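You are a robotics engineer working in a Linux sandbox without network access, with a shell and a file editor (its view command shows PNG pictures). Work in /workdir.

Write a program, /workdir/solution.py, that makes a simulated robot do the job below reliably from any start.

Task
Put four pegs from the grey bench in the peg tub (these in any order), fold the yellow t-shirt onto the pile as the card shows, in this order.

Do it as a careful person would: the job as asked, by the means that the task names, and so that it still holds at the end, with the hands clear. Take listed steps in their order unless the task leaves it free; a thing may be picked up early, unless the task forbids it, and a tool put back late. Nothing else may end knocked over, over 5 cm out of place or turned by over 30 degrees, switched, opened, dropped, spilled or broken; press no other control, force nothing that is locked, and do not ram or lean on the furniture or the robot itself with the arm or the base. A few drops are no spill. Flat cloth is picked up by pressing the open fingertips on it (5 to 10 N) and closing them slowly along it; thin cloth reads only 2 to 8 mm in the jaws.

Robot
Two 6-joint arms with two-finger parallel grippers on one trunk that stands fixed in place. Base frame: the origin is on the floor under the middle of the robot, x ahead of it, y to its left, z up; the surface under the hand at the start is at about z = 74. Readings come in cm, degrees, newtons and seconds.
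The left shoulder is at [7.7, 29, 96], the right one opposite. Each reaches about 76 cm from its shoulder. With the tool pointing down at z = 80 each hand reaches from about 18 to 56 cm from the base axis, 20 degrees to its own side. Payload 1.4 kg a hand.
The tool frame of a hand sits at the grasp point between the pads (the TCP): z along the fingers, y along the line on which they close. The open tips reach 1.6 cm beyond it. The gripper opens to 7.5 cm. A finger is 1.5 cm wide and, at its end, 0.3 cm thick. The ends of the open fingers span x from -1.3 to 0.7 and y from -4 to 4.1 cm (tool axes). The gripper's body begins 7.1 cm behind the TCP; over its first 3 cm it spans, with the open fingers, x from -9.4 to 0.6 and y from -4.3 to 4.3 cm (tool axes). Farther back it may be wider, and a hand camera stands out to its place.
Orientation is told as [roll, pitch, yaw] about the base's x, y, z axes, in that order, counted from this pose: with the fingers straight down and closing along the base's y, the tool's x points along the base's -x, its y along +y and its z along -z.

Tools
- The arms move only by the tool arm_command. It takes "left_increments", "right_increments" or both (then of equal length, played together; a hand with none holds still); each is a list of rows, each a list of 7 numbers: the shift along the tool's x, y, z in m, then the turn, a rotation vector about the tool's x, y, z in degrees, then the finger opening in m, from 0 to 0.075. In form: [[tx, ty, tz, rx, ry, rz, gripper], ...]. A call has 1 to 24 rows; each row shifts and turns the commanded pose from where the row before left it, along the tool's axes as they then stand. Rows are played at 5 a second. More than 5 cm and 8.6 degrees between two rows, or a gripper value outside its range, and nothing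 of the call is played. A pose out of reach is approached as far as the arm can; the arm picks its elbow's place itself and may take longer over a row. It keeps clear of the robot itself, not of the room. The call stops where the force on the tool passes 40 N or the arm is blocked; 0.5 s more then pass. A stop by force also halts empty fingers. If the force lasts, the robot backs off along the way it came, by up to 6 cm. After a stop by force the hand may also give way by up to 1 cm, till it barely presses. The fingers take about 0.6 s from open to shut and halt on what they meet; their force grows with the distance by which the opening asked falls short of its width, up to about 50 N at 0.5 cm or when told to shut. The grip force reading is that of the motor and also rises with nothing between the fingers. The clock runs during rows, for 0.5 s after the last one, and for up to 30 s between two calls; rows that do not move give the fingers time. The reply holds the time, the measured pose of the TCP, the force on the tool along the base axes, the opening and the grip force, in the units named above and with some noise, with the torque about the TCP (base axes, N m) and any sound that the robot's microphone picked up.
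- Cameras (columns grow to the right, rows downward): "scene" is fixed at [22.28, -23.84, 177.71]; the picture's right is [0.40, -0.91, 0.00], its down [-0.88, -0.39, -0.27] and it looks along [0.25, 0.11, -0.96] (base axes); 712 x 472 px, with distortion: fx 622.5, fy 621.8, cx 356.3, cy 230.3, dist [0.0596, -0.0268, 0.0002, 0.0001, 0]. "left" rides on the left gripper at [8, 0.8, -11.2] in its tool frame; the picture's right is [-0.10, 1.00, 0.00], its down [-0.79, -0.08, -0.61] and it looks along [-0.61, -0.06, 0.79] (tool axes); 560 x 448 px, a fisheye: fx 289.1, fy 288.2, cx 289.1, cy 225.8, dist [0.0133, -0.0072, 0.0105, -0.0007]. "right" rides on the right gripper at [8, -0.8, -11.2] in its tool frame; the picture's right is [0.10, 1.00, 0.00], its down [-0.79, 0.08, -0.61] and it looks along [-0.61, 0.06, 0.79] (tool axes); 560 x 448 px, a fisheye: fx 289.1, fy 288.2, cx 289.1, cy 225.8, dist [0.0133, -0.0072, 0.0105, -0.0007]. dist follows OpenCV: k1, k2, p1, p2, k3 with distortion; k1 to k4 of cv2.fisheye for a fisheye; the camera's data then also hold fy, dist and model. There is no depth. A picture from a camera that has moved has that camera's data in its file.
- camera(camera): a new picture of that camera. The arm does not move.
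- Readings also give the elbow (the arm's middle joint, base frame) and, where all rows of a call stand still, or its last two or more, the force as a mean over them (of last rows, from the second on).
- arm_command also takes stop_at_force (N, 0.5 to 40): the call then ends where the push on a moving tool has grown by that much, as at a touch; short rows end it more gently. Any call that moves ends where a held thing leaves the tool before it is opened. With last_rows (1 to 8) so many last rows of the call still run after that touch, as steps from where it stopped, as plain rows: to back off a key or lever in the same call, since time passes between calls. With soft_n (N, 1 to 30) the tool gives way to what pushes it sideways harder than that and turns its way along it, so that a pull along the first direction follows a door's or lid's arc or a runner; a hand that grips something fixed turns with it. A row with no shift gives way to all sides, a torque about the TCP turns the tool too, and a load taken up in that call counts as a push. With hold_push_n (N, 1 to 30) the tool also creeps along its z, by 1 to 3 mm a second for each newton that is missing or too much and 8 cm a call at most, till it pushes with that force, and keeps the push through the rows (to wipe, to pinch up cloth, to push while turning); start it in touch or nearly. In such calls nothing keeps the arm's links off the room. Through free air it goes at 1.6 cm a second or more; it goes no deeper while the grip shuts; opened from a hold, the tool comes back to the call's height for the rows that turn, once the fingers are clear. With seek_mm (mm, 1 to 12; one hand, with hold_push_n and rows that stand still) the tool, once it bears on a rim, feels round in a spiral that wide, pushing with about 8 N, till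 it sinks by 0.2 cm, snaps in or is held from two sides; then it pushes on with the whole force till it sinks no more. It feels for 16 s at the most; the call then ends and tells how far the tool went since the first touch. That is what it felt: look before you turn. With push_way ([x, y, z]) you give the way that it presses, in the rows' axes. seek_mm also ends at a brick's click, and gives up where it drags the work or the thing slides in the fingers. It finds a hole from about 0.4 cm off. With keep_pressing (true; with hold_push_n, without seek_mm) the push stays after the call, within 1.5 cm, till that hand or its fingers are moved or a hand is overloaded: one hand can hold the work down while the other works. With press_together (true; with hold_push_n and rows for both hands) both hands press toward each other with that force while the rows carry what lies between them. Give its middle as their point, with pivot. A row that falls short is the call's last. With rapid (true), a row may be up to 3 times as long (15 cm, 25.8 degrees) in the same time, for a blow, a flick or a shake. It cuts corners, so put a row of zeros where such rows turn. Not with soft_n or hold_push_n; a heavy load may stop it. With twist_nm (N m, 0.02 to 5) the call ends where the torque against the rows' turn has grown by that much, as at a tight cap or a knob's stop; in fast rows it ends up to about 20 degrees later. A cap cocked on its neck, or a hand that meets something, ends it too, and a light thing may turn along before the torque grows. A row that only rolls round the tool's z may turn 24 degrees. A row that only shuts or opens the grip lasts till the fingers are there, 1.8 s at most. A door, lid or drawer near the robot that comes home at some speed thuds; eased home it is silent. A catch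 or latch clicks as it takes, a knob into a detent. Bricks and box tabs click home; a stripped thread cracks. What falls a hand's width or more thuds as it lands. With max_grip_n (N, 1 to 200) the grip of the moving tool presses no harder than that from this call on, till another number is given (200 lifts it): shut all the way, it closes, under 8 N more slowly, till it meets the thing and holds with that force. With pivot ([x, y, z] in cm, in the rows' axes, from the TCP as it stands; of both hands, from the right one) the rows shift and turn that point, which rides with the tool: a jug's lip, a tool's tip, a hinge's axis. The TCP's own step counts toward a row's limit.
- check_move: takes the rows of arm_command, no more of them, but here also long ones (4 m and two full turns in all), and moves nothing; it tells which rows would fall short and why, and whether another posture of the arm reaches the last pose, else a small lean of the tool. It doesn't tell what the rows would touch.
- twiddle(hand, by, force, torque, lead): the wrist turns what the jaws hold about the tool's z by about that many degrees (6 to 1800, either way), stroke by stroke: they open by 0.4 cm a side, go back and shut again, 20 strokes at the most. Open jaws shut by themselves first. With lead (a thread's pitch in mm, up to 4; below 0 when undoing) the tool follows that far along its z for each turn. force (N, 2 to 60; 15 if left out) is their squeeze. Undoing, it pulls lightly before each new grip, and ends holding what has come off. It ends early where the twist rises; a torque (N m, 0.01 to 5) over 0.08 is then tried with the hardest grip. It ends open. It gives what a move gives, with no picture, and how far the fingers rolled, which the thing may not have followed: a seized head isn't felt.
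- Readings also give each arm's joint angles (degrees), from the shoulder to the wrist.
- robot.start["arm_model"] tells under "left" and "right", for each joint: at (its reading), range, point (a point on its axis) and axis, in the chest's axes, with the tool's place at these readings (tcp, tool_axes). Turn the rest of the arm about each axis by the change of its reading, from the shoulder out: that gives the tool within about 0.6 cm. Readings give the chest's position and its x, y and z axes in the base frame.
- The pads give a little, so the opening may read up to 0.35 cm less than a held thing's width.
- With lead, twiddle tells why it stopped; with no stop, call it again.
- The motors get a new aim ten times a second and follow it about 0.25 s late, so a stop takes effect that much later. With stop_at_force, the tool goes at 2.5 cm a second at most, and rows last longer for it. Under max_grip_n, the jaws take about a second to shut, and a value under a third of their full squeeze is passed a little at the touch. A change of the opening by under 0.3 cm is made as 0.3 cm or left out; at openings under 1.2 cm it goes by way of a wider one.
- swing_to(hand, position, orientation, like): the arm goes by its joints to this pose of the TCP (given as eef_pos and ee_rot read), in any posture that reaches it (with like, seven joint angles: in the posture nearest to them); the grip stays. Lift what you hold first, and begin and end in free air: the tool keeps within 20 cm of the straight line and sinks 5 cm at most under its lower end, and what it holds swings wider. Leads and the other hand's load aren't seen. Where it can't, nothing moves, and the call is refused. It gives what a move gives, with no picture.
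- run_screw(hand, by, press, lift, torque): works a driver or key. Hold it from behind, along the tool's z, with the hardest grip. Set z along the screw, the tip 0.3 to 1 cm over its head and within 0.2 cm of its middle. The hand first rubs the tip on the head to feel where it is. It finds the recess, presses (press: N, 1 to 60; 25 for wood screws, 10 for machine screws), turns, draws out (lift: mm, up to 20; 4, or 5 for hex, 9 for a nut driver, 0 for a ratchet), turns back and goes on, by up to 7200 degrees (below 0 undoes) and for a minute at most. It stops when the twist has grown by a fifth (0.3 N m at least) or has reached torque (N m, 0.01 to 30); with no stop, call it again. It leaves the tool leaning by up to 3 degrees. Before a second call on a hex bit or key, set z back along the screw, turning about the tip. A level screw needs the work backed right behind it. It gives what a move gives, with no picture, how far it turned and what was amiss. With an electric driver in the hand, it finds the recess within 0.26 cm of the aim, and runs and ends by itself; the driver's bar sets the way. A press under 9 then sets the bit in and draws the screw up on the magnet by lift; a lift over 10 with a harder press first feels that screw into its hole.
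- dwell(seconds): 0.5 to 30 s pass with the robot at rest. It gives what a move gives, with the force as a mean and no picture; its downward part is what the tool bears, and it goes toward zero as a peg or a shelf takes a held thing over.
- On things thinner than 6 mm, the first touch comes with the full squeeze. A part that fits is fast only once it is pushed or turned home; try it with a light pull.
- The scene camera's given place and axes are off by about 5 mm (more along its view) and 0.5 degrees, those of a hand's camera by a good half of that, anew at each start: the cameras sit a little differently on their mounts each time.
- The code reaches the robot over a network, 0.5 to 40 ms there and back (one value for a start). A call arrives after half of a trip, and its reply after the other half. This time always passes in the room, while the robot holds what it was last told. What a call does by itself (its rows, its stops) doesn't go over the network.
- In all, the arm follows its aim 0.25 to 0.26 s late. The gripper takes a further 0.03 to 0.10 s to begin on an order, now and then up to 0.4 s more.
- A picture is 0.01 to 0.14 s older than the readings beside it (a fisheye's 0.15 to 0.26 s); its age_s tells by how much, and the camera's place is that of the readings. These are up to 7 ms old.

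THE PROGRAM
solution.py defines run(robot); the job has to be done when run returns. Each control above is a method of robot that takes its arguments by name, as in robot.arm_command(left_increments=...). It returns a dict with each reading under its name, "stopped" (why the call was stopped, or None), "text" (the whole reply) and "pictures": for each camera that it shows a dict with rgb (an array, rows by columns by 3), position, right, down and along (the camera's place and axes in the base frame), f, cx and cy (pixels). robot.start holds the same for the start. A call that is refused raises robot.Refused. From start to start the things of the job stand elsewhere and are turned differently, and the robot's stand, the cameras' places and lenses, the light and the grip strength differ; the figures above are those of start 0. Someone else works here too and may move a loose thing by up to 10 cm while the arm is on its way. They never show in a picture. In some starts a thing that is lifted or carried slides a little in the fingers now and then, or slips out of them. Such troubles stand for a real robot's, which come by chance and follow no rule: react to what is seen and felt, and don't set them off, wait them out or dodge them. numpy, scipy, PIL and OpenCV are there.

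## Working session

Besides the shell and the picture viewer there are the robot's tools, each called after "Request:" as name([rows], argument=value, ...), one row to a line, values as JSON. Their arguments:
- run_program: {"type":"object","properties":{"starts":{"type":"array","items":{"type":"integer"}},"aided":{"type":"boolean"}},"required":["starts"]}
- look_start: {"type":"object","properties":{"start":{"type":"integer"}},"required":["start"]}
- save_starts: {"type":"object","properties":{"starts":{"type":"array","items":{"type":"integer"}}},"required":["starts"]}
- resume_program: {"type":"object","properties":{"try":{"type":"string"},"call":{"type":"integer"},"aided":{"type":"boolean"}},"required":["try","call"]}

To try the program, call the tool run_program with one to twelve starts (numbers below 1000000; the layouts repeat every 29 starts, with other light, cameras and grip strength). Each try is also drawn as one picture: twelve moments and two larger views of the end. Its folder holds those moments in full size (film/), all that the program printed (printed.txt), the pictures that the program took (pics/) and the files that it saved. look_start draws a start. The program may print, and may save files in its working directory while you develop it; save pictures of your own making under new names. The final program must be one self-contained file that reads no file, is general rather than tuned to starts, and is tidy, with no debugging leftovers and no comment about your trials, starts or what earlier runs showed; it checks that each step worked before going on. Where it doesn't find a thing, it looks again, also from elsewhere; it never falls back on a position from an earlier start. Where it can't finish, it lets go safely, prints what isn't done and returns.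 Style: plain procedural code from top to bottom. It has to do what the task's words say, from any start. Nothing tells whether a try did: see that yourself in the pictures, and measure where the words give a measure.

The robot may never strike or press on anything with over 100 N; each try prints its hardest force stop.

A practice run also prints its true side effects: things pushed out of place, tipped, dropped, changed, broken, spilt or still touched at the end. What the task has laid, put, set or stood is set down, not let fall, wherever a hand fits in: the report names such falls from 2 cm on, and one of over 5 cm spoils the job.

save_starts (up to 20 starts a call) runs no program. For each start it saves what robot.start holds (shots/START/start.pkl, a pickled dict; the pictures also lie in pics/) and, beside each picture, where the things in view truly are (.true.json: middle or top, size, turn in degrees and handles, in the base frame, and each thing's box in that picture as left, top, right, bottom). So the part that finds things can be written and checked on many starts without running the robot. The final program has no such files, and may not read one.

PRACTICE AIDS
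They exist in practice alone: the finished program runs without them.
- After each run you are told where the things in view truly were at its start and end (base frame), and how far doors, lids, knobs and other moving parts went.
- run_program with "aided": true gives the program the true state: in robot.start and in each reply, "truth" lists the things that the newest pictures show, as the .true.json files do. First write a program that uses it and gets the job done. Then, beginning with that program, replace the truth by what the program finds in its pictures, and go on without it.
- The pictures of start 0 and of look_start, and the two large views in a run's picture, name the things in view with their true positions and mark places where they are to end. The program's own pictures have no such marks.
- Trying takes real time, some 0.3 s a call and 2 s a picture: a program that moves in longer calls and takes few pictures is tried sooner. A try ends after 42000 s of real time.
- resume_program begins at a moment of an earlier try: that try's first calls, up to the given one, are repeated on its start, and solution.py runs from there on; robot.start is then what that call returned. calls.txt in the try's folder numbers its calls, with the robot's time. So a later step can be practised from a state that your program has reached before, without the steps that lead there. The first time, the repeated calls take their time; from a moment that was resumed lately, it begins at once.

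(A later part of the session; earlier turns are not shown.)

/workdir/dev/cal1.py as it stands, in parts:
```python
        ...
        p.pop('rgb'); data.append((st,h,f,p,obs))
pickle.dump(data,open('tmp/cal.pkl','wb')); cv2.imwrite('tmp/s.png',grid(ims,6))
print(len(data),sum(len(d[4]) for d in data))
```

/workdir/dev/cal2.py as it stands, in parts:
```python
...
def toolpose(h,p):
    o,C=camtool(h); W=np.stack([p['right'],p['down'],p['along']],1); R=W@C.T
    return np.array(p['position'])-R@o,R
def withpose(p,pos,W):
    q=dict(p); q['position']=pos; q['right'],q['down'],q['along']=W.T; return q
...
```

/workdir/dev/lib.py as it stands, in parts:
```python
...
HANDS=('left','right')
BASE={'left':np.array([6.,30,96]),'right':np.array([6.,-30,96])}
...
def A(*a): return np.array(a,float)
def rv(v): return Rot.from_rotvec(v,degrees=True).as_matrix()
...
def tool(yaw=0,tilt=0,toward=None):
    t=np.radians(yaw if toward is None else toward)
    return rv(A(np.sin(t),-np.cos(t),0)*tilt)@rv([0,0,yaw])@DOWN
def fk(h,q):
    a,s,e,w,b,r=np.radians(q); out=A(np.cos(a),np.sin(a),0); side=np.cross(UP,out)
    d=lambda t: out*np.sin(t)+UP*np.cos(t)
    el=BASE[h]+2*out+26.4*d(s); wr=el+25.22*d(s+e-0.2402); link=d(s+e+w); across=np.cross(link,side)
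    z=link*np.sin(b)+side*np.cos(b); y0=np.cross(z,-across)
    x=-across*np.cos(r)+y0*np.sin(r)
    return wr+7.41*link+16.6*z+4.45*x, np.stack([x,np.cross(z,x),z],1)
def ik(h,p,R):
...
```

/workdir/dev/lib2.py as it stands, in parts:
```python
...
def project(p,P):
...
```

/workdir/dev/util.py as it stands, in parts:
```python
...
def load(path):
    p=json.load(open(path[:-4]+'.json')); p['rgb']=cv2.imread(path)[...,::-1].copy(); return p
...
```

```bash
cd /workdir && ls runs/008_start24 && cat runs/008_start24/log.txt | cut -c1-260 && python3 - <<'E'
import sys,glob; sys.path.insert(0,'dev')
from util import *
rows=[]
for st in [14,8,13,26,25,18,24,10,12,15,0]:
    fs=sorted(glob.glob(f'runs/008_start{st}/top*.png'))[1:]
    ims=[cv2.imread(f)[90:390,110:510] for f in fs]
    ims+= [np.zeros_like(ims[0])]*(5-len(ims))
    cv2.putText(ims[0],str(st),(3,24),0,0.9,(255,255,0),2)
    rows.append(np.hstack(ims))
cv2.imwrite('tmp/s.png',np.vstack(rows[:5])); cv2.imwrite('tmp/s2.png',np.vstack(rows[5:]))
E
```

```text
calls.txt
film
film.png
log.txt
pics
printed.txt
solution.py
top01_heap.png
top02_one.png
top03_one.png
top04_one.png
top05_diag.png
top06_flat.png
layout 24 variant 6
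heap     t=39/36 l[23.8,55.2,100.0] F[0,1,0] w2.6 r[23.9,-54.9,100.0] F[0,-1,0] w7.5 | [[[52.1,-29.3,74.3],[57.1,-25.7,74.2],[60.9,-32.0,74.1],[50.9,-15.5,74.2]],[60.9,-22.2,74.2]] 80.5 0.22
down     t=43/48 l[23.8,55.2,100.0] F[0,0,-1] w2.6 r[50.2,-28.9,75.9] F[7,1,9] w3.98 | [[[52.1,-29.4,74.1],[57.2,-25.7,74.2],[60.9,-32.0,74.1],[50.9,-15.5,74.1]],[60.9,-22.2,74.2]] 80.6 0.22
shut     t=49/136 l[23.8,55.3,100.0] F[0,1,-1] w2.6 r[50.2,-29.2,75.9] F[0,0,8] w0.44 | [[[52.1,-29.0,74.1],[57.2,-25.6,74.2],[60.9,-32.0,74.1],[50.3,-15.8,74.1]],[60.9,-22.2,74.2]] 80.6 0.21
laid     t=57/238 l[23.8,55.3,100.0] F[0,1,0] w2.6 r[39.6,-40.0,77.9] F[-1,1,3] w0.42 | [[[36.9,-36.8,74.3],[41.4,-34.6,74.1],[46.5,-13.0,74.1],[38.0,-16.0,74.1]],[43.1,-6.2,74.6]] 78.4 0.37
one      t=61/259 l[23.8,55.3,100.0] F[-1,0,0] w2.6 r[23.7,-54.9,100.0] F[3,-3,1] w3.52 | [[[36.9,-36.8,74.3],[41.4,-34.6,74.1],[46.5,-13.0,74.1],[38.0,-16.0,74.1]],[43.1,-6.3,74.6]] 78.4 0.37
down     t=66/269 l[23.8,55.3,100.0] F[1,1,-1] w2.6 r[51.9,-7.7,76.0] F[8,4,7] w4.02 | [[[36.9,-36.8,74.3],[41.4,-34.6,74.1],[46.5,-12.9,74.1],[38.0,-16.0,74.1]],[43.1,-6.3,74.6]] 78.4 0.38
shut     t=67/281 l[23.8,55.3,100.0] F[0,0,1] w2.6 r[51.8,-7.8,76.0] F[-7,-3,7] w0.32 | [[[36.9,-36.9,74.3],[41.4,-34.6,74.1],[46.6,-12.9,74.1],[38.0,-16.0,74.1]],[43.1,-5.5,75.0]] 78.3 0.37
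laid     t=76/371 l[23.8,55.2,100.0] F[1,1,0] w2.6 r[39.8,-40.4,78.1] F[-7,2,1] w0.32 | [[[38.4,-10.4,74.1],[34.3,-7.7,76.3],[42.0,-34.2,74.1],[36.1,-5.9,77.0]],[42.8,-28.3,75.6]] 80.0 0.28
one      t=80/400 l[23.8,55.2,100.0] F[1,0,1] w2.6 r[24.1,-55.1,100.1] F[3,-4,3] w3.52 | [[[38.4,-10.4,74.1],[34.3,-7.7,76.3],[42.1,-34.1,74.1],[36.1,-5.9,77.0]],[42.8,-28.0,75.5]] 79.9 0.28
down     t=86/444 l[23.8,55.3,100.1] F[1,0,1] w2.6 r[39.2,-8.0,76.4] F[3,5,11] w4.02 | [[[38.5,-10.5,74.1],[34.5,-7.7,74.7],[42.1,-34.1,74.1],[36.1,-6.2,75.5]],[42.7,-28.0,75.3]] 79.4 0.28
shut     t=87/513 l[23.8,55.3,100.1] F[0,0,0] w2.6 r[38.6,-8.4,76.3] F[-5,0,11] w0.36 | [[[39.2,-10.7,74.1],[35.5,-7.8,74.9],[42.1,-34.1,74.1],[37.3,-6.4,75.4]],[42.7,-28.0,75.2]] 79.4 0.27
laid     t=97/704 l[23.8,55.2,100.1] F[0,0,0] w2.6 r[39.7,-39.8,77.7] F[-6,1,1] w0.34 | [[[41.4,-25.4,74.2],[44.7,-34.0,76.1],[33.8,-8.3,74.7],[42.4,-39.5,76.5]],[35.2,-24.6,74.1]] 79.9 0.29
one      t=101/742 l[23.8,55.2,100.1] F[-1,0,0] w2.6 r[24.1,-55.4,100.0] F[2,-3,1] w3.54 | [[[41.4,-25.3,74.1],[44.7,-33.6,75.9],[33.8,-8.3,74.7],[42.5,-39.2,75.9]],[35.2,-24.6,74.1]] 79.7 0.3
d 30.345404849028032
down     t=107/758 l[35.2,-10.6,76.1] F[-2,4,12] w4.0 r[41.7,-40.8,76.1] F[-2,2,3] w4.04 | [[[41.4,-25.3,74.1],[44.7,-33.6,75.9],[33.9,-8.1,74.4],[42.2,-39.7,76.3]],[35.2,-24.6,74.1]] 79.7 0.3
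shut     t=112/893 l[34.7,-10.9,76.1] F[-5,4,10] w0.32 r[41.6,-40.8,76.1] F[0,0,2] w0.34 | [[[41.4,-25.3,74.1],[45.1,-33.2,75.9],[34.0,-8.0,74.7],[41.5,-40.1,76.6]],[35.2,-24.6,74.1]] 79.6 0.29
hung     t=116/969 l[58.0,2.2,111.5] F[10,-5,6] w0.32 r[58.0,-26.2,112.4] F[3,0,2] w0.32 | [[[65.8,-15.0,82.5],[62.1,-18.3,93.0],[57.3,1.7,108.0],[57.0,-26.1,112.5]],[61.6,-10.8,96.8]] 113.9 0.2
d30 2    t=117/984 l[58.0,2.8,111.5] F[-1,-1,-3] w0.32 r[58.1,-26.8,112.3] F[6,1,3] w0.32 | [[[66.2,-14.8,82.7],[62.4,-18.2,93.2],[57.2,2.1,108.1],[57.1,-26.6,112.4]],[61.9,-10.8,97.1]] 113.8 0.21
d31 6    t=118/999 l[57.8,3.6,111.4] F[10,-5,6] w0.32 r[57.9,-27.6,112.0] F[10,1,5] w0.32 | [[[65.0,-14.3,82.8],[62.0,-18.1,93.3],[57.0,2.9,108.0],[57.0,-27.3,112.1]],[61.7,-10.7,97.5]] 113.5 0.21
d33 -2   t=118/1017 l[57.8,4.3,112.1] F[-9,3,-7] w0.32 r[57.9,-28.5,112.0] F[10,1,5] w0.32 | [[[64.3,-13.6,83.4],[61.7,-17.5,93.9],[56.9,3.6,108.9],[57.0,-28.3,112.0]],[61.6,-10.5,98.3]] 113.4 0.21
d34 4    t=119/1033 l[57.9,5.0,111.8] F[8,-4,4] w0.32 r[57.9,-29.1,112.4] F[-10,0,-7] w0.32 | [[[64.6,-14.0,83.9],[61.8,-17.6,94.3],[57.0,4.3,108.4],[57.0,-28.8,112.5]],[61.6,-10.9,98.7]] 113.9 0.21
d36 7    t=120/1046 l[57.8,5.8,111.6] F[11,-6,7] w0.32 r[58.0,-29.9,112.3] F[7,1,3] w0.32 | [[[65.2,-14.8,84.0],[61.5,-16.7,94.0],[56.9,5.1,108.3],[57.1,-29.7,112.3]],[61.5,-10.8,99.0]] 113.8 0.21
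d37 8    t=121/1058 l[57.8,6.6,111.6] F[10,-6,6] w0.32 r[57.9,-30.6,112.0] F[4,2,2] w0.32 | [[[64.1,-19.1,81.8],[60.7,-14.0,89.3],[57.0,5.9,108.2],[57.0,-30.4,112.0]],[59.8,-10.3,99.2]] 113.4 0.2
laid2    t=124/1115 l[27.9,5.8,76.9] F[5,-4,-2] w0.32 r[28.1,-30.3,77.2] F[-2,0,2] w0.32 | [[[56.1,-28.8,75.2],[57.0,1.8,74.4],[26.5,6.7,75.8],[27.5,-30.2,77.8]],[38.3,-11.7,74.4]] 78.3 0.63
diag     t=129/1148 l[23.9,54.9,100.0] F[1,2,-1] w3.52 r[23.7,-55.1,100.3] F[-1,0,-2] w3.52 | [[[56.1,-28.8,75.2],[57.0,1.8,74.4],[26.4,7.3,74.8],[23.9,-31.6,73.0]],[38.4,-11.7,74.2]] 78.1 0.65
down     t=134/1159 l[28.1,6.3,75.9] F[1,0,14] w4.0 r[25.6,-30.9,75.8] F[0,0,3] w4.02 | [[[56.1,-28.8,75.2],[57.0,1.8,74.4],[26.4,7.3,74.7],[23.9,-31.5,72.4]],[38.4,-11.7,74.2]] 78.1 0.65
shut     t=139/1249 l[27.8,6.0,75.8] F[0,-1,11] w0.28 r[25.6,-30.9,75.8] F[0,-1,0] w0.38 | [[[56.1,-28.8,75.2],[57.0,1.8,74.4],[26.6,8.0,74.9],[24.6,-31.3,71.6]],[38.3,-11.8,74.2]] 78.0 0.64
hung     t=142/1281 l[59.6,8.4,113.7] F[-9,3,-7] w0.28 r[59.9,-27.9,114.6] F[3,0,2] w0.36 | [[[67.0,-28.4,88.4],[68.2,2.2,85.6],[59.3,7.7,110.3],[61.8,-27.9,111.1]],[63.3,-8.3,104.6]] 117.2 0.23
d38 6    t=143/1290 l[59.8,9.1,113.4] F[9,-4,5] w0.28 r[59.8,-29.0,114.4] F[-8,1,-6] w0.36 | [[[62.9,-28.0,88.0],[63.8,2.3,85.6],[59.4,8.3,110.0],[61.7,-28.7,110.9]],[62.8,-8.5,105.1]] 117.0 0.15
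d40 7    t=144/1299 l[59.7,10.0,113.4] F[12,-5,6] w0.28 r[59.8,-29.8,114.2] F[-7,2,-5] w0.36 | [[[63.5,-27.4,87.9],[62.9,2.9,86.4],[59.4,9.2,109.9],[61.7,-29.5,110.7]],[63.2,-8.4,105.8]] 116.8 0.14
d42 4    t=144/1305 l[59.9,10.8,113.7] F[-1,-2,-3] w0.28 r[59.9,-30.8,114.3] F[-7,2,-5] w0.36 | [[[65.0,-27.1,88.7],[65.0,3.0,87.6],[59.5,10.0,110.3],[61.8,-30.4,110.8]],[63.5,-8.4,106.9]] 117.0 0.16
d44 9    t=145/1313 l[59.8,11.4,113.7] F[10,-5,4] w0.28 r[59.8,-31.4,114.0] F[6,4,3] w0.36 | [[[64.6,-26.3,88.5],[64.8,3.5,88.1],[59.3,10.6,110.3],[61.8,-31.1,110.5]],[63.8,-8.2,107.3]] 116.9 0.15
d46 12   t=146/1326 l[59.7,12.0,113.7] F[9,-8,4] w0.28 r[59.9,-32.1,114.3] F[-6,4,-6] w0.38 | [[[64.6,-26.4,89.1],[65.2,3.1,88.6],[59.2,11.1,110.2],[62.0,-31.6,110.9]],[64.0,-8.3,108.0]] 117.3 0.15
d48 9    t=147/1338 l[59.8,12.6,114.3] F[-11,-2,-8] w0.28 r[60.0,-32.5,114.2] F[-1,7,-2] w0.4 | [[[64.8,-25.8,89.2],[65.5,3.4,89.3],[59.3,11.6,111.0],[62.0,-32.0,110.7]],[63.9,-8.1,108.5]] 117.4 0.15
d50 18   t=148/1349 l[59.6,13.3,113.9] F[9,-10,5] w0.28 r[60.0,-33.2,114.1] F[-9,8,-5] w0.4 | [[[64.4,-26.1,89.5],[65.8,2.6,89.0],[59.2,12.2,110.5],[62.0,-32.5,110.7]],[63.8,-8.1,108.4]] 117.2 0.15
laid2    t=151/1388 l[26.6,12.0,76.7] F[0,-6,2] w0.28 r[25.9,-33.1,77.2] F[4,5,-3] w0.38 | [[[52.7,-27.0,75.1],[53.2,3.8,74.4],[25.2,12.5,75.4],[24.7,-32.4,73.1]],[34.1,-8.7,74.2]] 79.4 0.59
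flat     t=156/1429 l[24.1,54.9,99.5] F[-1,-3,-4] w3.48 r[23.8,-55.2,100.3] F[-3,3,-2] w3.48 | [[[53.1,-27.2,75.1],[52.7,3.9,74.3],[25.8,11.3,72.7],[24.8,-32.6,72.9]],[34.0,-10.7,74.2]] 77.5 0.63
```

View /workdir/tmp/s.png

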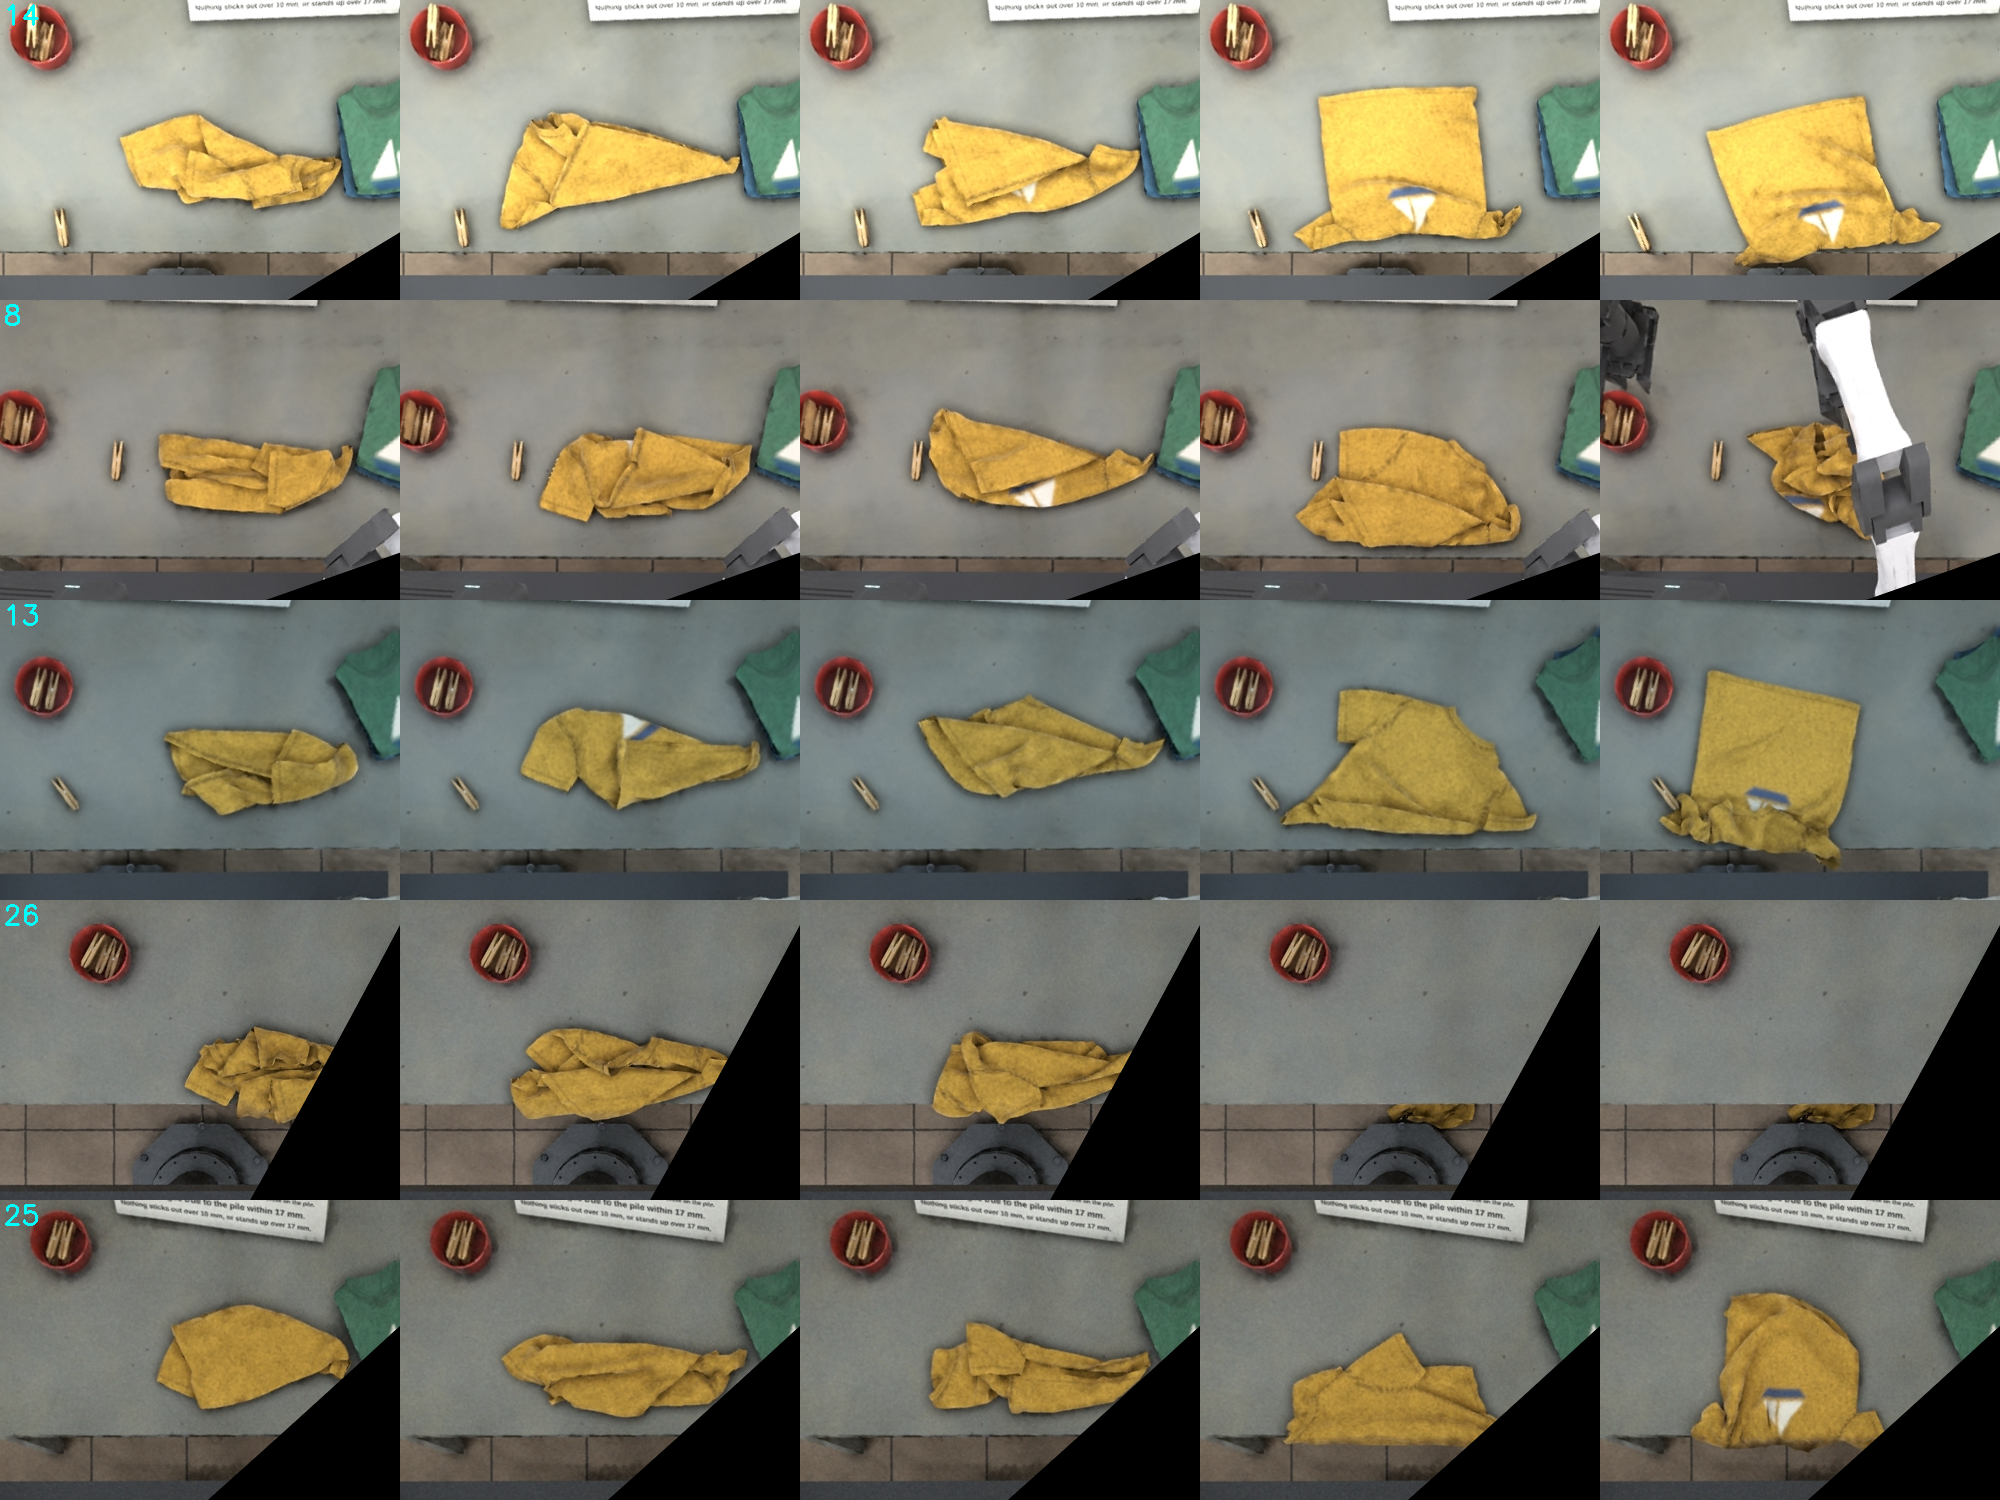

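View /workdir/tmp/s2.png

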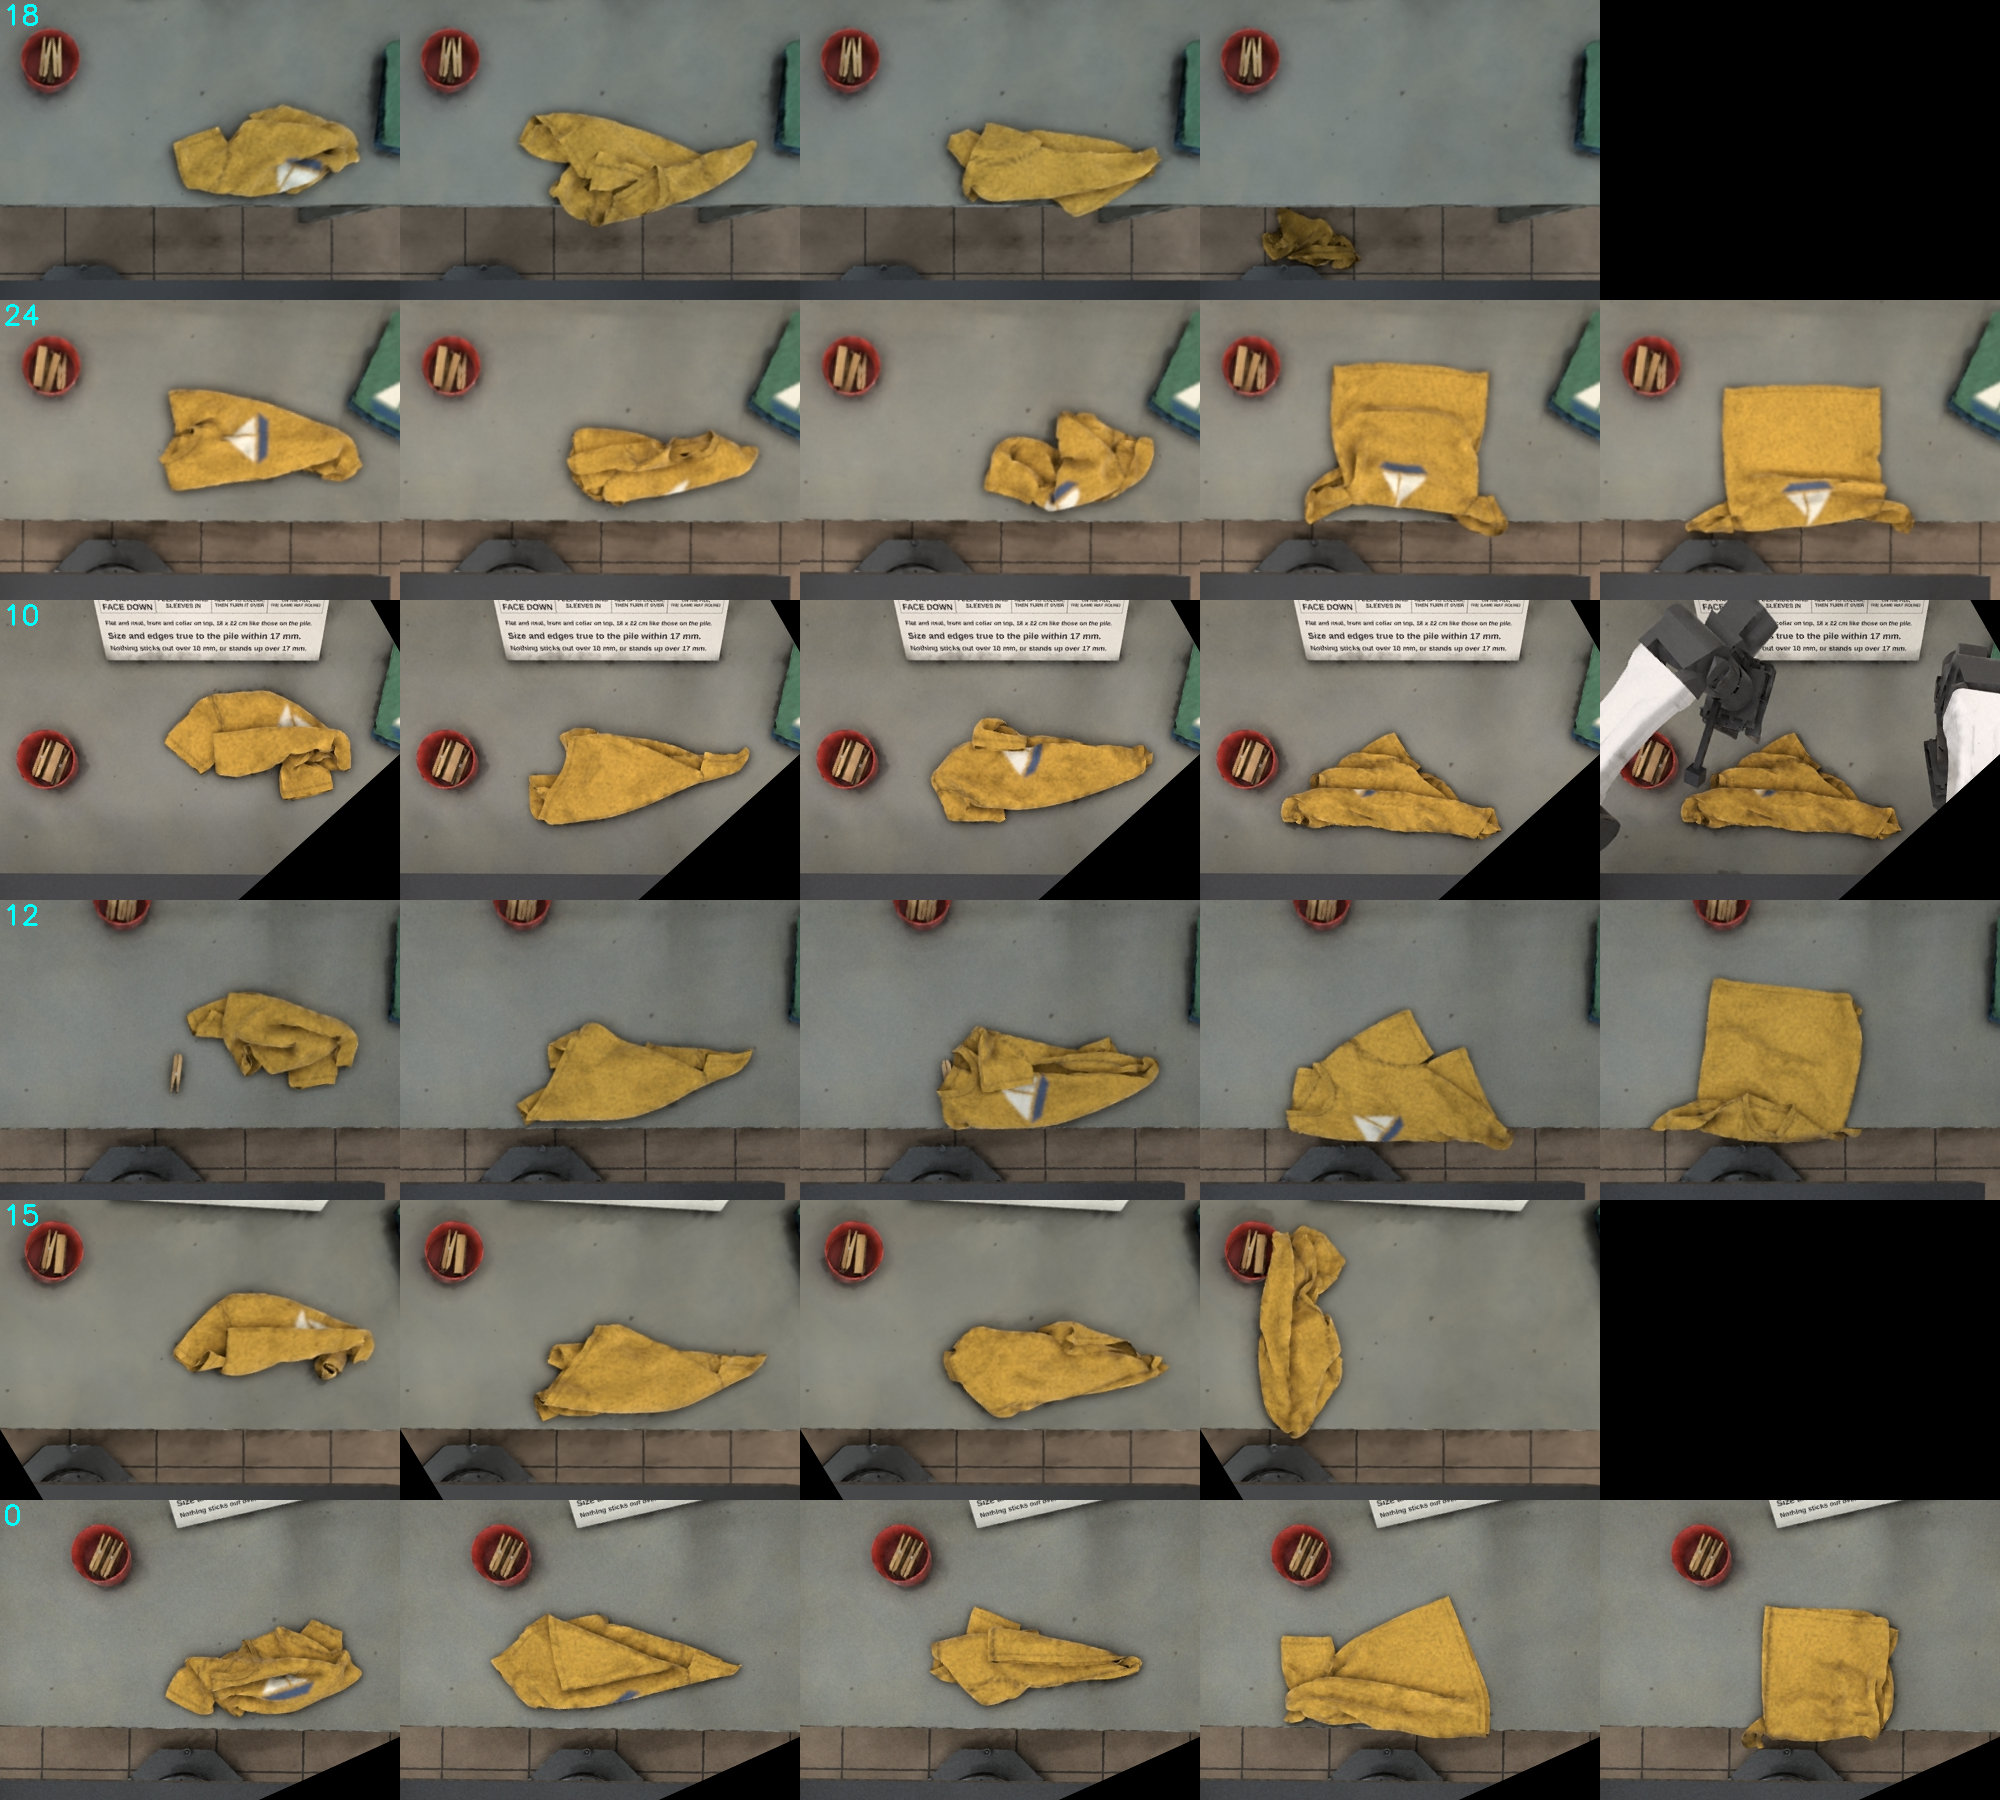

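Request:
save_starts(starts=[29,32,33,35,36,38,43,55,61,62,72,84])

```text
shots/29: start.pkl, pics/000_scene.true.json, pics/000_right.true.json, pics/000_left.true.json
shots/32: start.pkl, pics/000_scene.true.json, pics/000_right.true.json, pics/000_left.true.json
shots/33: start.pkl, pics/000_scene.true.json, pics/000_right.true.json, pics/000_left.true.json
shots/35: start.pkl, pics/000_scene.true.json, pics/000_right.true.json, pics/000_left.true.json
shots/36: start.pkl, pics/000_scene.true.json, pics/000_right.true.json, pics/000_left.true.json
shots/38: start.pkl, pics/000_scene.true.json, pics/000_right.true.json, pics/000_left.true.json
shots/43: start.pkl, pics/000_scene.true.json, pics/000_right.true.json, pics/000_left.true.json
shots/55: start.pkl, pics/000_scene.true.json, pics/000_right.true.json, pics/000_left.true.json
shots/61: start.pkl, pics/000_scene.true.json, pics/000_right.true.json, pics/000_left.true.json
shots/62: start.pkl, pics/000_scene.true.json, pics/000_right.true.json, pics/000_left.true.json
shots/72: start.pkl, pics/000_scene.true.json, pics/000_right.true.json, pics/000_left.true.json
shots/84: start.pkl, pics/000_scene.true.json, pics/000_right.true.json, pics/000_left.true.json
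```

```bash
cd /workdir
python3 - <<'E'
import json,glob,numpy as np
for i in sorted(int(d.split('/')[-1]) for d in glob.glob('shots/*')):
    p=json.load(open(f'shots/{i}/pics/000_scene.json'))
    print(i,i%29,np.round(p['position']).astype(int),np.round(p['along'],2),round(p['f']),p['model'],p.get('width'),round(p['cx']),round(p['cy']))
E
cat runs/008_start2/calls.txt | head -14 | cut -c1-200
```

```text
0 0 [ 22 -24 178] [ 0.25  0.11 -0.96] 622 radial None 356 230
1 1 [-13 -26 221] [ 0.38  0.11 -0.92] 641 radial None 356 230
2 2 [ 12 -26 182] [ 0.29  0.18 -0.94] 534 radial None 356 230
3 3 [-16 110 119] [ 0.47 -0.84 -0.28] 641 radial None 356 230
4 4 [-14 -21 213] [ 0.42  0.04 -0.91] 641 radial None 356 230
5 5 [ 14 -20 190] [ 0.3   0.14 -0.94] 520 radial None 356 230
6 6 [-57 144 227] [ 0.46 -0.63 -0.62] 641 radial None 356 230
7 7 [  32 -107  162] [ 0.08  0.81 -0.58] 641 radial None 356 230
8 8 [ -6 -18 206] [ 0.43  0.15 -0.89] 641 radial None 356 230
9 9 [ 19 -82 151] [ 0.34  0.64 -0.69] 641 radial None 356 230
10 10 [ 12 -17 180] [ 0.26  0.24 -0.94] 606 radial None 356 230
11 11 [ 19 -34 205] [ 0.18  0.37 -0.91] 641 radial None 356 230
12 12 [ 24   0 185] [ 0.22  0.04 -0.97] 553 radial None 356 230
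13 13 [ 11  10 209] [ 0.21 -0.1  -0.97] 578 radial None 356 230
14 14 [ 12 -22 181] [ 0.34  0.2  -0.92] 510 radial None 356 230
15 15 [ 24  36 176] [ 0.23 -0.39 -0.89] 577 radial None 356 230
16 16 [-38 -63 146] [ 0.75  0.24 -0.62] 574 radial None 356 230
17 17 [ 10 -22 215] [ 0.32  0.05 -0.95] 641 radial None 356 230
18 18 [ 14  30 181] [ 0.31 -0.3  -0.9 ] 487 radial None 356 230
19 19 [ 20 -15 173] [ 0.25  0.15 -0.96] 618 radial None 356 230
20 20 [ 28  38 180] [ 0.24 -0.35 -0.91] 499 radial None 356 230
21 21 [ 29  23 184] [ 0.06 -0.4  -0.91] 607 radial None 356 230
22 22 [ 10 -13 188] [ 0.28  0.08 -0.96] 537 radial None 356 230
23 23 [ 24 -33 176] [ 0.16  0.34 -0.93] 556 radial None 356 230
24 24 [ 23  15 185] [ 0.24 -0.03 -0.97] 470 radial None 356 230
25 25 [  6 -34 205] [ 0.35  0.32 -0.88] 641 radial None 356 230
26 26 [ 36 -31 182] [ 0.18  0.33 -0.93] 541 radial None 356 230
27 27 [ -2 -28 215] [ 0.26 -0.13 -0.96] 641 radial None 356 230
28 28 [ 23  11 176] [ 0.25  0.03 -0.97] 506 radial None 356 230
29 0 [ 18 -30 176] [ 0.3   0.19 -0.94] 614 radial None 356 230
32 3 [  9 -84 162] [ 0.37  0.73 -0.57] 641 radial None 356 230
33 4 [ 20 -29 173] [ 0.28 -0.08 -0.96] 559 radial None 356 230
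35 6 [ -5 -62 199] [ 0.41  0.49 -0.77] 641 radial None 356 230
36 7 [ 28 -63 159] [ 0.24  0.64 -0.73] 641 radial None 356 230
38 9 [ 18 -29 186] [ 0.24  0.14 -0.96] 605 radial None 356 230
43 14 [ 21 -18 184] [ 0.25  0.16 -0.96] 505 radial None 356 230
55 26 [ 31  -8 185] [ 0.2   0.05 -0.98] 574 radial None 356 230
61 3 [ 34 -42 160] [ 0.12  0.57 -0.81] 605 radial None 356 230
62 4 [ 10 -17 221] [ 0.27  0.01 -0.96] 641 radial None 356 230
72 14 [ -1 -29 213] [ 0.4   0.16 -0.9 ] 641 radial None 356 230
84 26 [ 32  16 191] [ 0.14 -0.17 -0.98] 398 radial None 356 230
1 3.6 s arm_command
2 4.3 s arm_command
3 5.2 s arm_command
4 7.7 s arm_command
5 8.8 s arm_command
6 9.7 s arm_command
7 11.2 s arm_command
8 12.2 s arm_command
9 14.2 s arm_command
10 15.5 s arm_command
11 18.2 s arm_command
12 19.1 s arm_command
13 20.1 s arm_command
14 21.0 s arm_command
```

```bash
cd /workdir && cat > dev/cal3.py <<'E'
import sys; sys.path.insert(0,'dev')
exec(open('dev/cal2.py').read().split("N={")[0])
sets=[]
for st in sorted({d[0] for d in data}):
    for h in HANDS:
        D=[d for d in data if d[0]==st and d[1]==h]; L=[]; last=None; sg=np.zeros(6)
        for k,d in enumerate(D):
            t,R=toolpose(h,d[3]); q=ik(h,t,R)
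            if q is None: continue
            if k==1: last=ik(h,*{'left':(A(25,48,100),tool(35,10)),'right':(A(25,-48,100),tool(-35,10))}[h])
            if last is not None: sg=np.where(abs(q-last)>1,np.sign(q-last),sg)
            last=q
            if k and len(d[4])>=3: L.append((d,q,sg.copy(),t,R))
        if len(L)>=6 and (st,h)!=(2,'left'): sets.append((st,h,L))
print(len(sets))
def res(h,L,off,cam,bl,cp):
    out=[]
    for d,q,sg,t,R in L:
        p=d[3]; W=np.stack([p['right'],p['down'],p['along']],1); c=np.array(p['position'])
        a,s,e,w,b,r=np.radians(q); rad=np.linalg.norm((t-10*R[:,2]-BASE[h])[:2]); el=2+26.4*np.sin(s)
        tq=A(0,rad/40,(rad-el)/25,np.sin(s+e+w),0,0)
        t0,R0=fk(h,q); t1,R1=fk(h,q+off-bl*sg+cp*tq); D=R1@R0.T
        out.append((project(withpose(p,t1+D@(c-t0),D@W@rv(cam)),np.array([o[0] for o in d[4]]))-np.array([o[1] for o in d[4]])).ravel())
    return np.concatenate(out)
for name in ['off','backlash','both']:
    B=[];E=[]
    for st,h,L in sets:
        def f(x): return np.concatenate([res(h,L,x[:6],x[6:9],x[9:15]*(name!='off'),x[15:21]*(name=='both')),0.5*x[:6],3*x[6:9],1*x[9:]])
        r=least_squares(f,np.zeros(21),loss='soft_l1',f_scale=1.5); B.append(r.x); E+=list(np.linalg.norm(r.fun[:-21].reshape(-1,2),axis=1))
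        if name=='backlash':
            q=L[0][1]; print(st,h,r.x[:15].round(1),'tcp err',(fk(h,q+r.x[:6])[0]-fk(h,q)[0]).round(1))
    print(name,np.percentile(E,[50,75,90]).round(2),'\n mean',np.mean(B,0).round(1),'\n sd',np.std(B,0).round(1))
E
time python3 dev/cal3.py
```

```text
21
off [1.99 3.31 4.78] 
 mean [ 0.7  0.4 -0.5  0.5  0.5  0.3  0.1 -0.1  0.1  0.   0.   0.   0.   0.
  0.   0.   0.   0.   0.   0.   0. ] 
 sd [1.1 1.  1.2 1.5 1.4 1.8 0.4 0.4 0.2 0.  0.  0.  0.  0.  0.  0.  0.  0.
 0.  0.  0. ]
0 left [ 1.6 -1.4  1.3 -1.7  1.7 -1.3 -0.6  0.1  0.   0.5 -0.1  0.1 -0.1  0.2
  1.5] tcp err [0.5 0.3 0.3]
0 right [ 1.  -2.8  2.3 -2.9  0.4  2.2  0.9 -0.5 -0.   0.2 -1.1 -1.1 -0.9  0.2
  0.1] tcp err [-0.4  0.6  0.8]
2 right [-0.7  1.4 -1.4  0.6 -1.   1.4 -0.4 -0.2  0.3  0.3  0.1 -0.1 -0.2  0.1
 -0.1] tcp err [ 0.3  0.3 -0.1]
6 left [ 1.4  2.6 -2.8  3.3  1.5  1.7  0.2 -0.1 -0.   0.2  0.7  0.2 -0.   0.
  0.3] tcp err [-0.2  0.6 -0.4]
8 left [ 2.5  1.7 -1.6  1.5  2.5  1.6 -0.2  0.1 -0.1  0.3  0.4  0.1 -0.1  0.2
  1. ] tcp err [ 0.5  0.8 -0.3]
8 right [-0.4  1.7 -1.3  0.4  0.6 -3.9 -0.2  0.5  0.1 -0.1 -0.  -0.4  0.  -0.1
  0.3] tcp err [ 0.9 -0.2 -0.7]
12 left [ 1.5  1.2 -1.   1.1  1.8  1.6 -0.4 -0.3 -0.1  0.2  0.3  0.4  0.3 -0.1
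  1. ] tcp err [ 0.3  0.5 -0.3]
12 right [-0.3  1.4 -3.   1.2 -1.7 -1.3  0.1 -0.4  0.2  0.1 -0.2 -0.1  0.4 -0.1
  0.3] tcp err [0.4 0.6 0.4]
13 left [ 1.7 -1.4  0.7  0.4  2.   2.4  0.5 -0.5  0.   0.3  0.4  0.1  0.1  0.1
  0.6] tcp err [-0.2  0.8  0.6]
13 right [-0.4 -0.3  0.3  0.4 -0.4 -0.6  0.4 -0.1 -0.1  0.2 -0.2 -0.1  0.1  0.3
  0.3] tcp err [ 0.  -0.3  0. ]
14 left [ 3.7  1.7 -2.4  3.5  2.1  2.6  0.5  0.1 -0.   0.3  1.5  0.6  0.5  0.2
  1.3] tcp err [0.2 1.3 0.3]
15 left [ 1.4  0.6 -1.1 -0.   2.5  1.   0.2 -0.   0.1  0.2 -0.1 -0.3 -0.3  0.1
  0.6] tcp err [ 0.5 -0.   0.2]
15 right [ 0.3  0.9 -1.  -1.8 -0.3  0.3 -0.3  0.1  0.   0.1  0.   0.1  0.3  0.1
  0.4] tcp err [ 0.5  1.  -0.2]
18 left [ 3.3 -0.3  0.3 -0.5  3.7  0.2 -0.1 -0.3 -0.   0.4 -0.1  0.4  0.3  0.1
  1. ] tcp err [0.4 1.  0.1]
18 right [-0.1 -0.5  0.1  1.3  0.6  3.1 -0.2  0.6  0.1  0.3  0.1 -0.1  0.3  0.3
  0.2] tcp err [-0.3 -0.5  0.2]
24 left [ 1.2  1.1 -1.4  2.2 -1.3 -0.9  0.3 -0.3 -0.1  0.5  0.6  0.1 -0.1  0.3
  0.5] tcp err [ 0.   1.2 -0. ]
24 right [-0.1  2.7 -5.7  3.9 -0.3 -0.7 -0.3  0.2  0.   1.   0.4 -0.1  0.8  1.2
  0.8] tcp err [-0.  -0.1  0.2]
25 left [ 2.7  2.  -2.4  2.2  3.  -0.5 -0.1  0.2 -0.   0.2  0.4  0.1  0.1  0.2
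  0.5] tcp err [ 0.3  0.9 -0.2]
25 right [-1.   2.6 -2.9  1.7 -1.8 -2.3 -1.6  0.4  0.2  0.4  0.5  0.4  0.9 -0.2
  1. ] tcp err [ 0.5 -0.1 -0.8]
26 left [ 1.5  2.6 -2.9  3.2  0.6  2.  -0.5 -0.3  0.   0.2  1.   0.3  0.1  0.1
  1. ] tcp err [-0.   1.  -0.4]
26 right [-1.6 -0.1 -0.6  2.  -2.8 -1.2 -0.4 -0.   0.2  0.2  0.2  0.2  0.4 -0.
  0.6] tcp err [ 0.1 -0.9  0.1]
backlash [1.17 1.81 2.8 ] 
 mean [ 0.9  0.8 -1.3  1.1  0.6  0.4 -0.1 -0.   0.   0.3  0.2  0.   0.1  0.1
  0.6  0.   0.   0.   0.   0.   0. ] 
 sd [1.4 1.5 1.7 1.7 1.7 1.8 0.5 0.3 0.1 0.2 0.5 0.4 0.4 0.3 0.4 0.  0.  0.
 0.  0.  0. ]
both [1.01 1.58 2.49] 
 mean [ 0.9  0.  -0.9  0.6  0.6  0.3 -0.1 -0.   0.1  0.3  0.3  0.1  0.1  0.2
  0.6  0.   0.5  0.2  0.1  0.   0. ] 
 sd [1.4 1.3 3.2 1.5 1.6 1.8 0.5 0.3 0.1 0.2 0.4 0.3 0.3 0.2 0.4 0.  0.8 3.3
 1.  0.  0. ]
real	0m24.730s
user	0m24.668s
sys	0m0.061s
```

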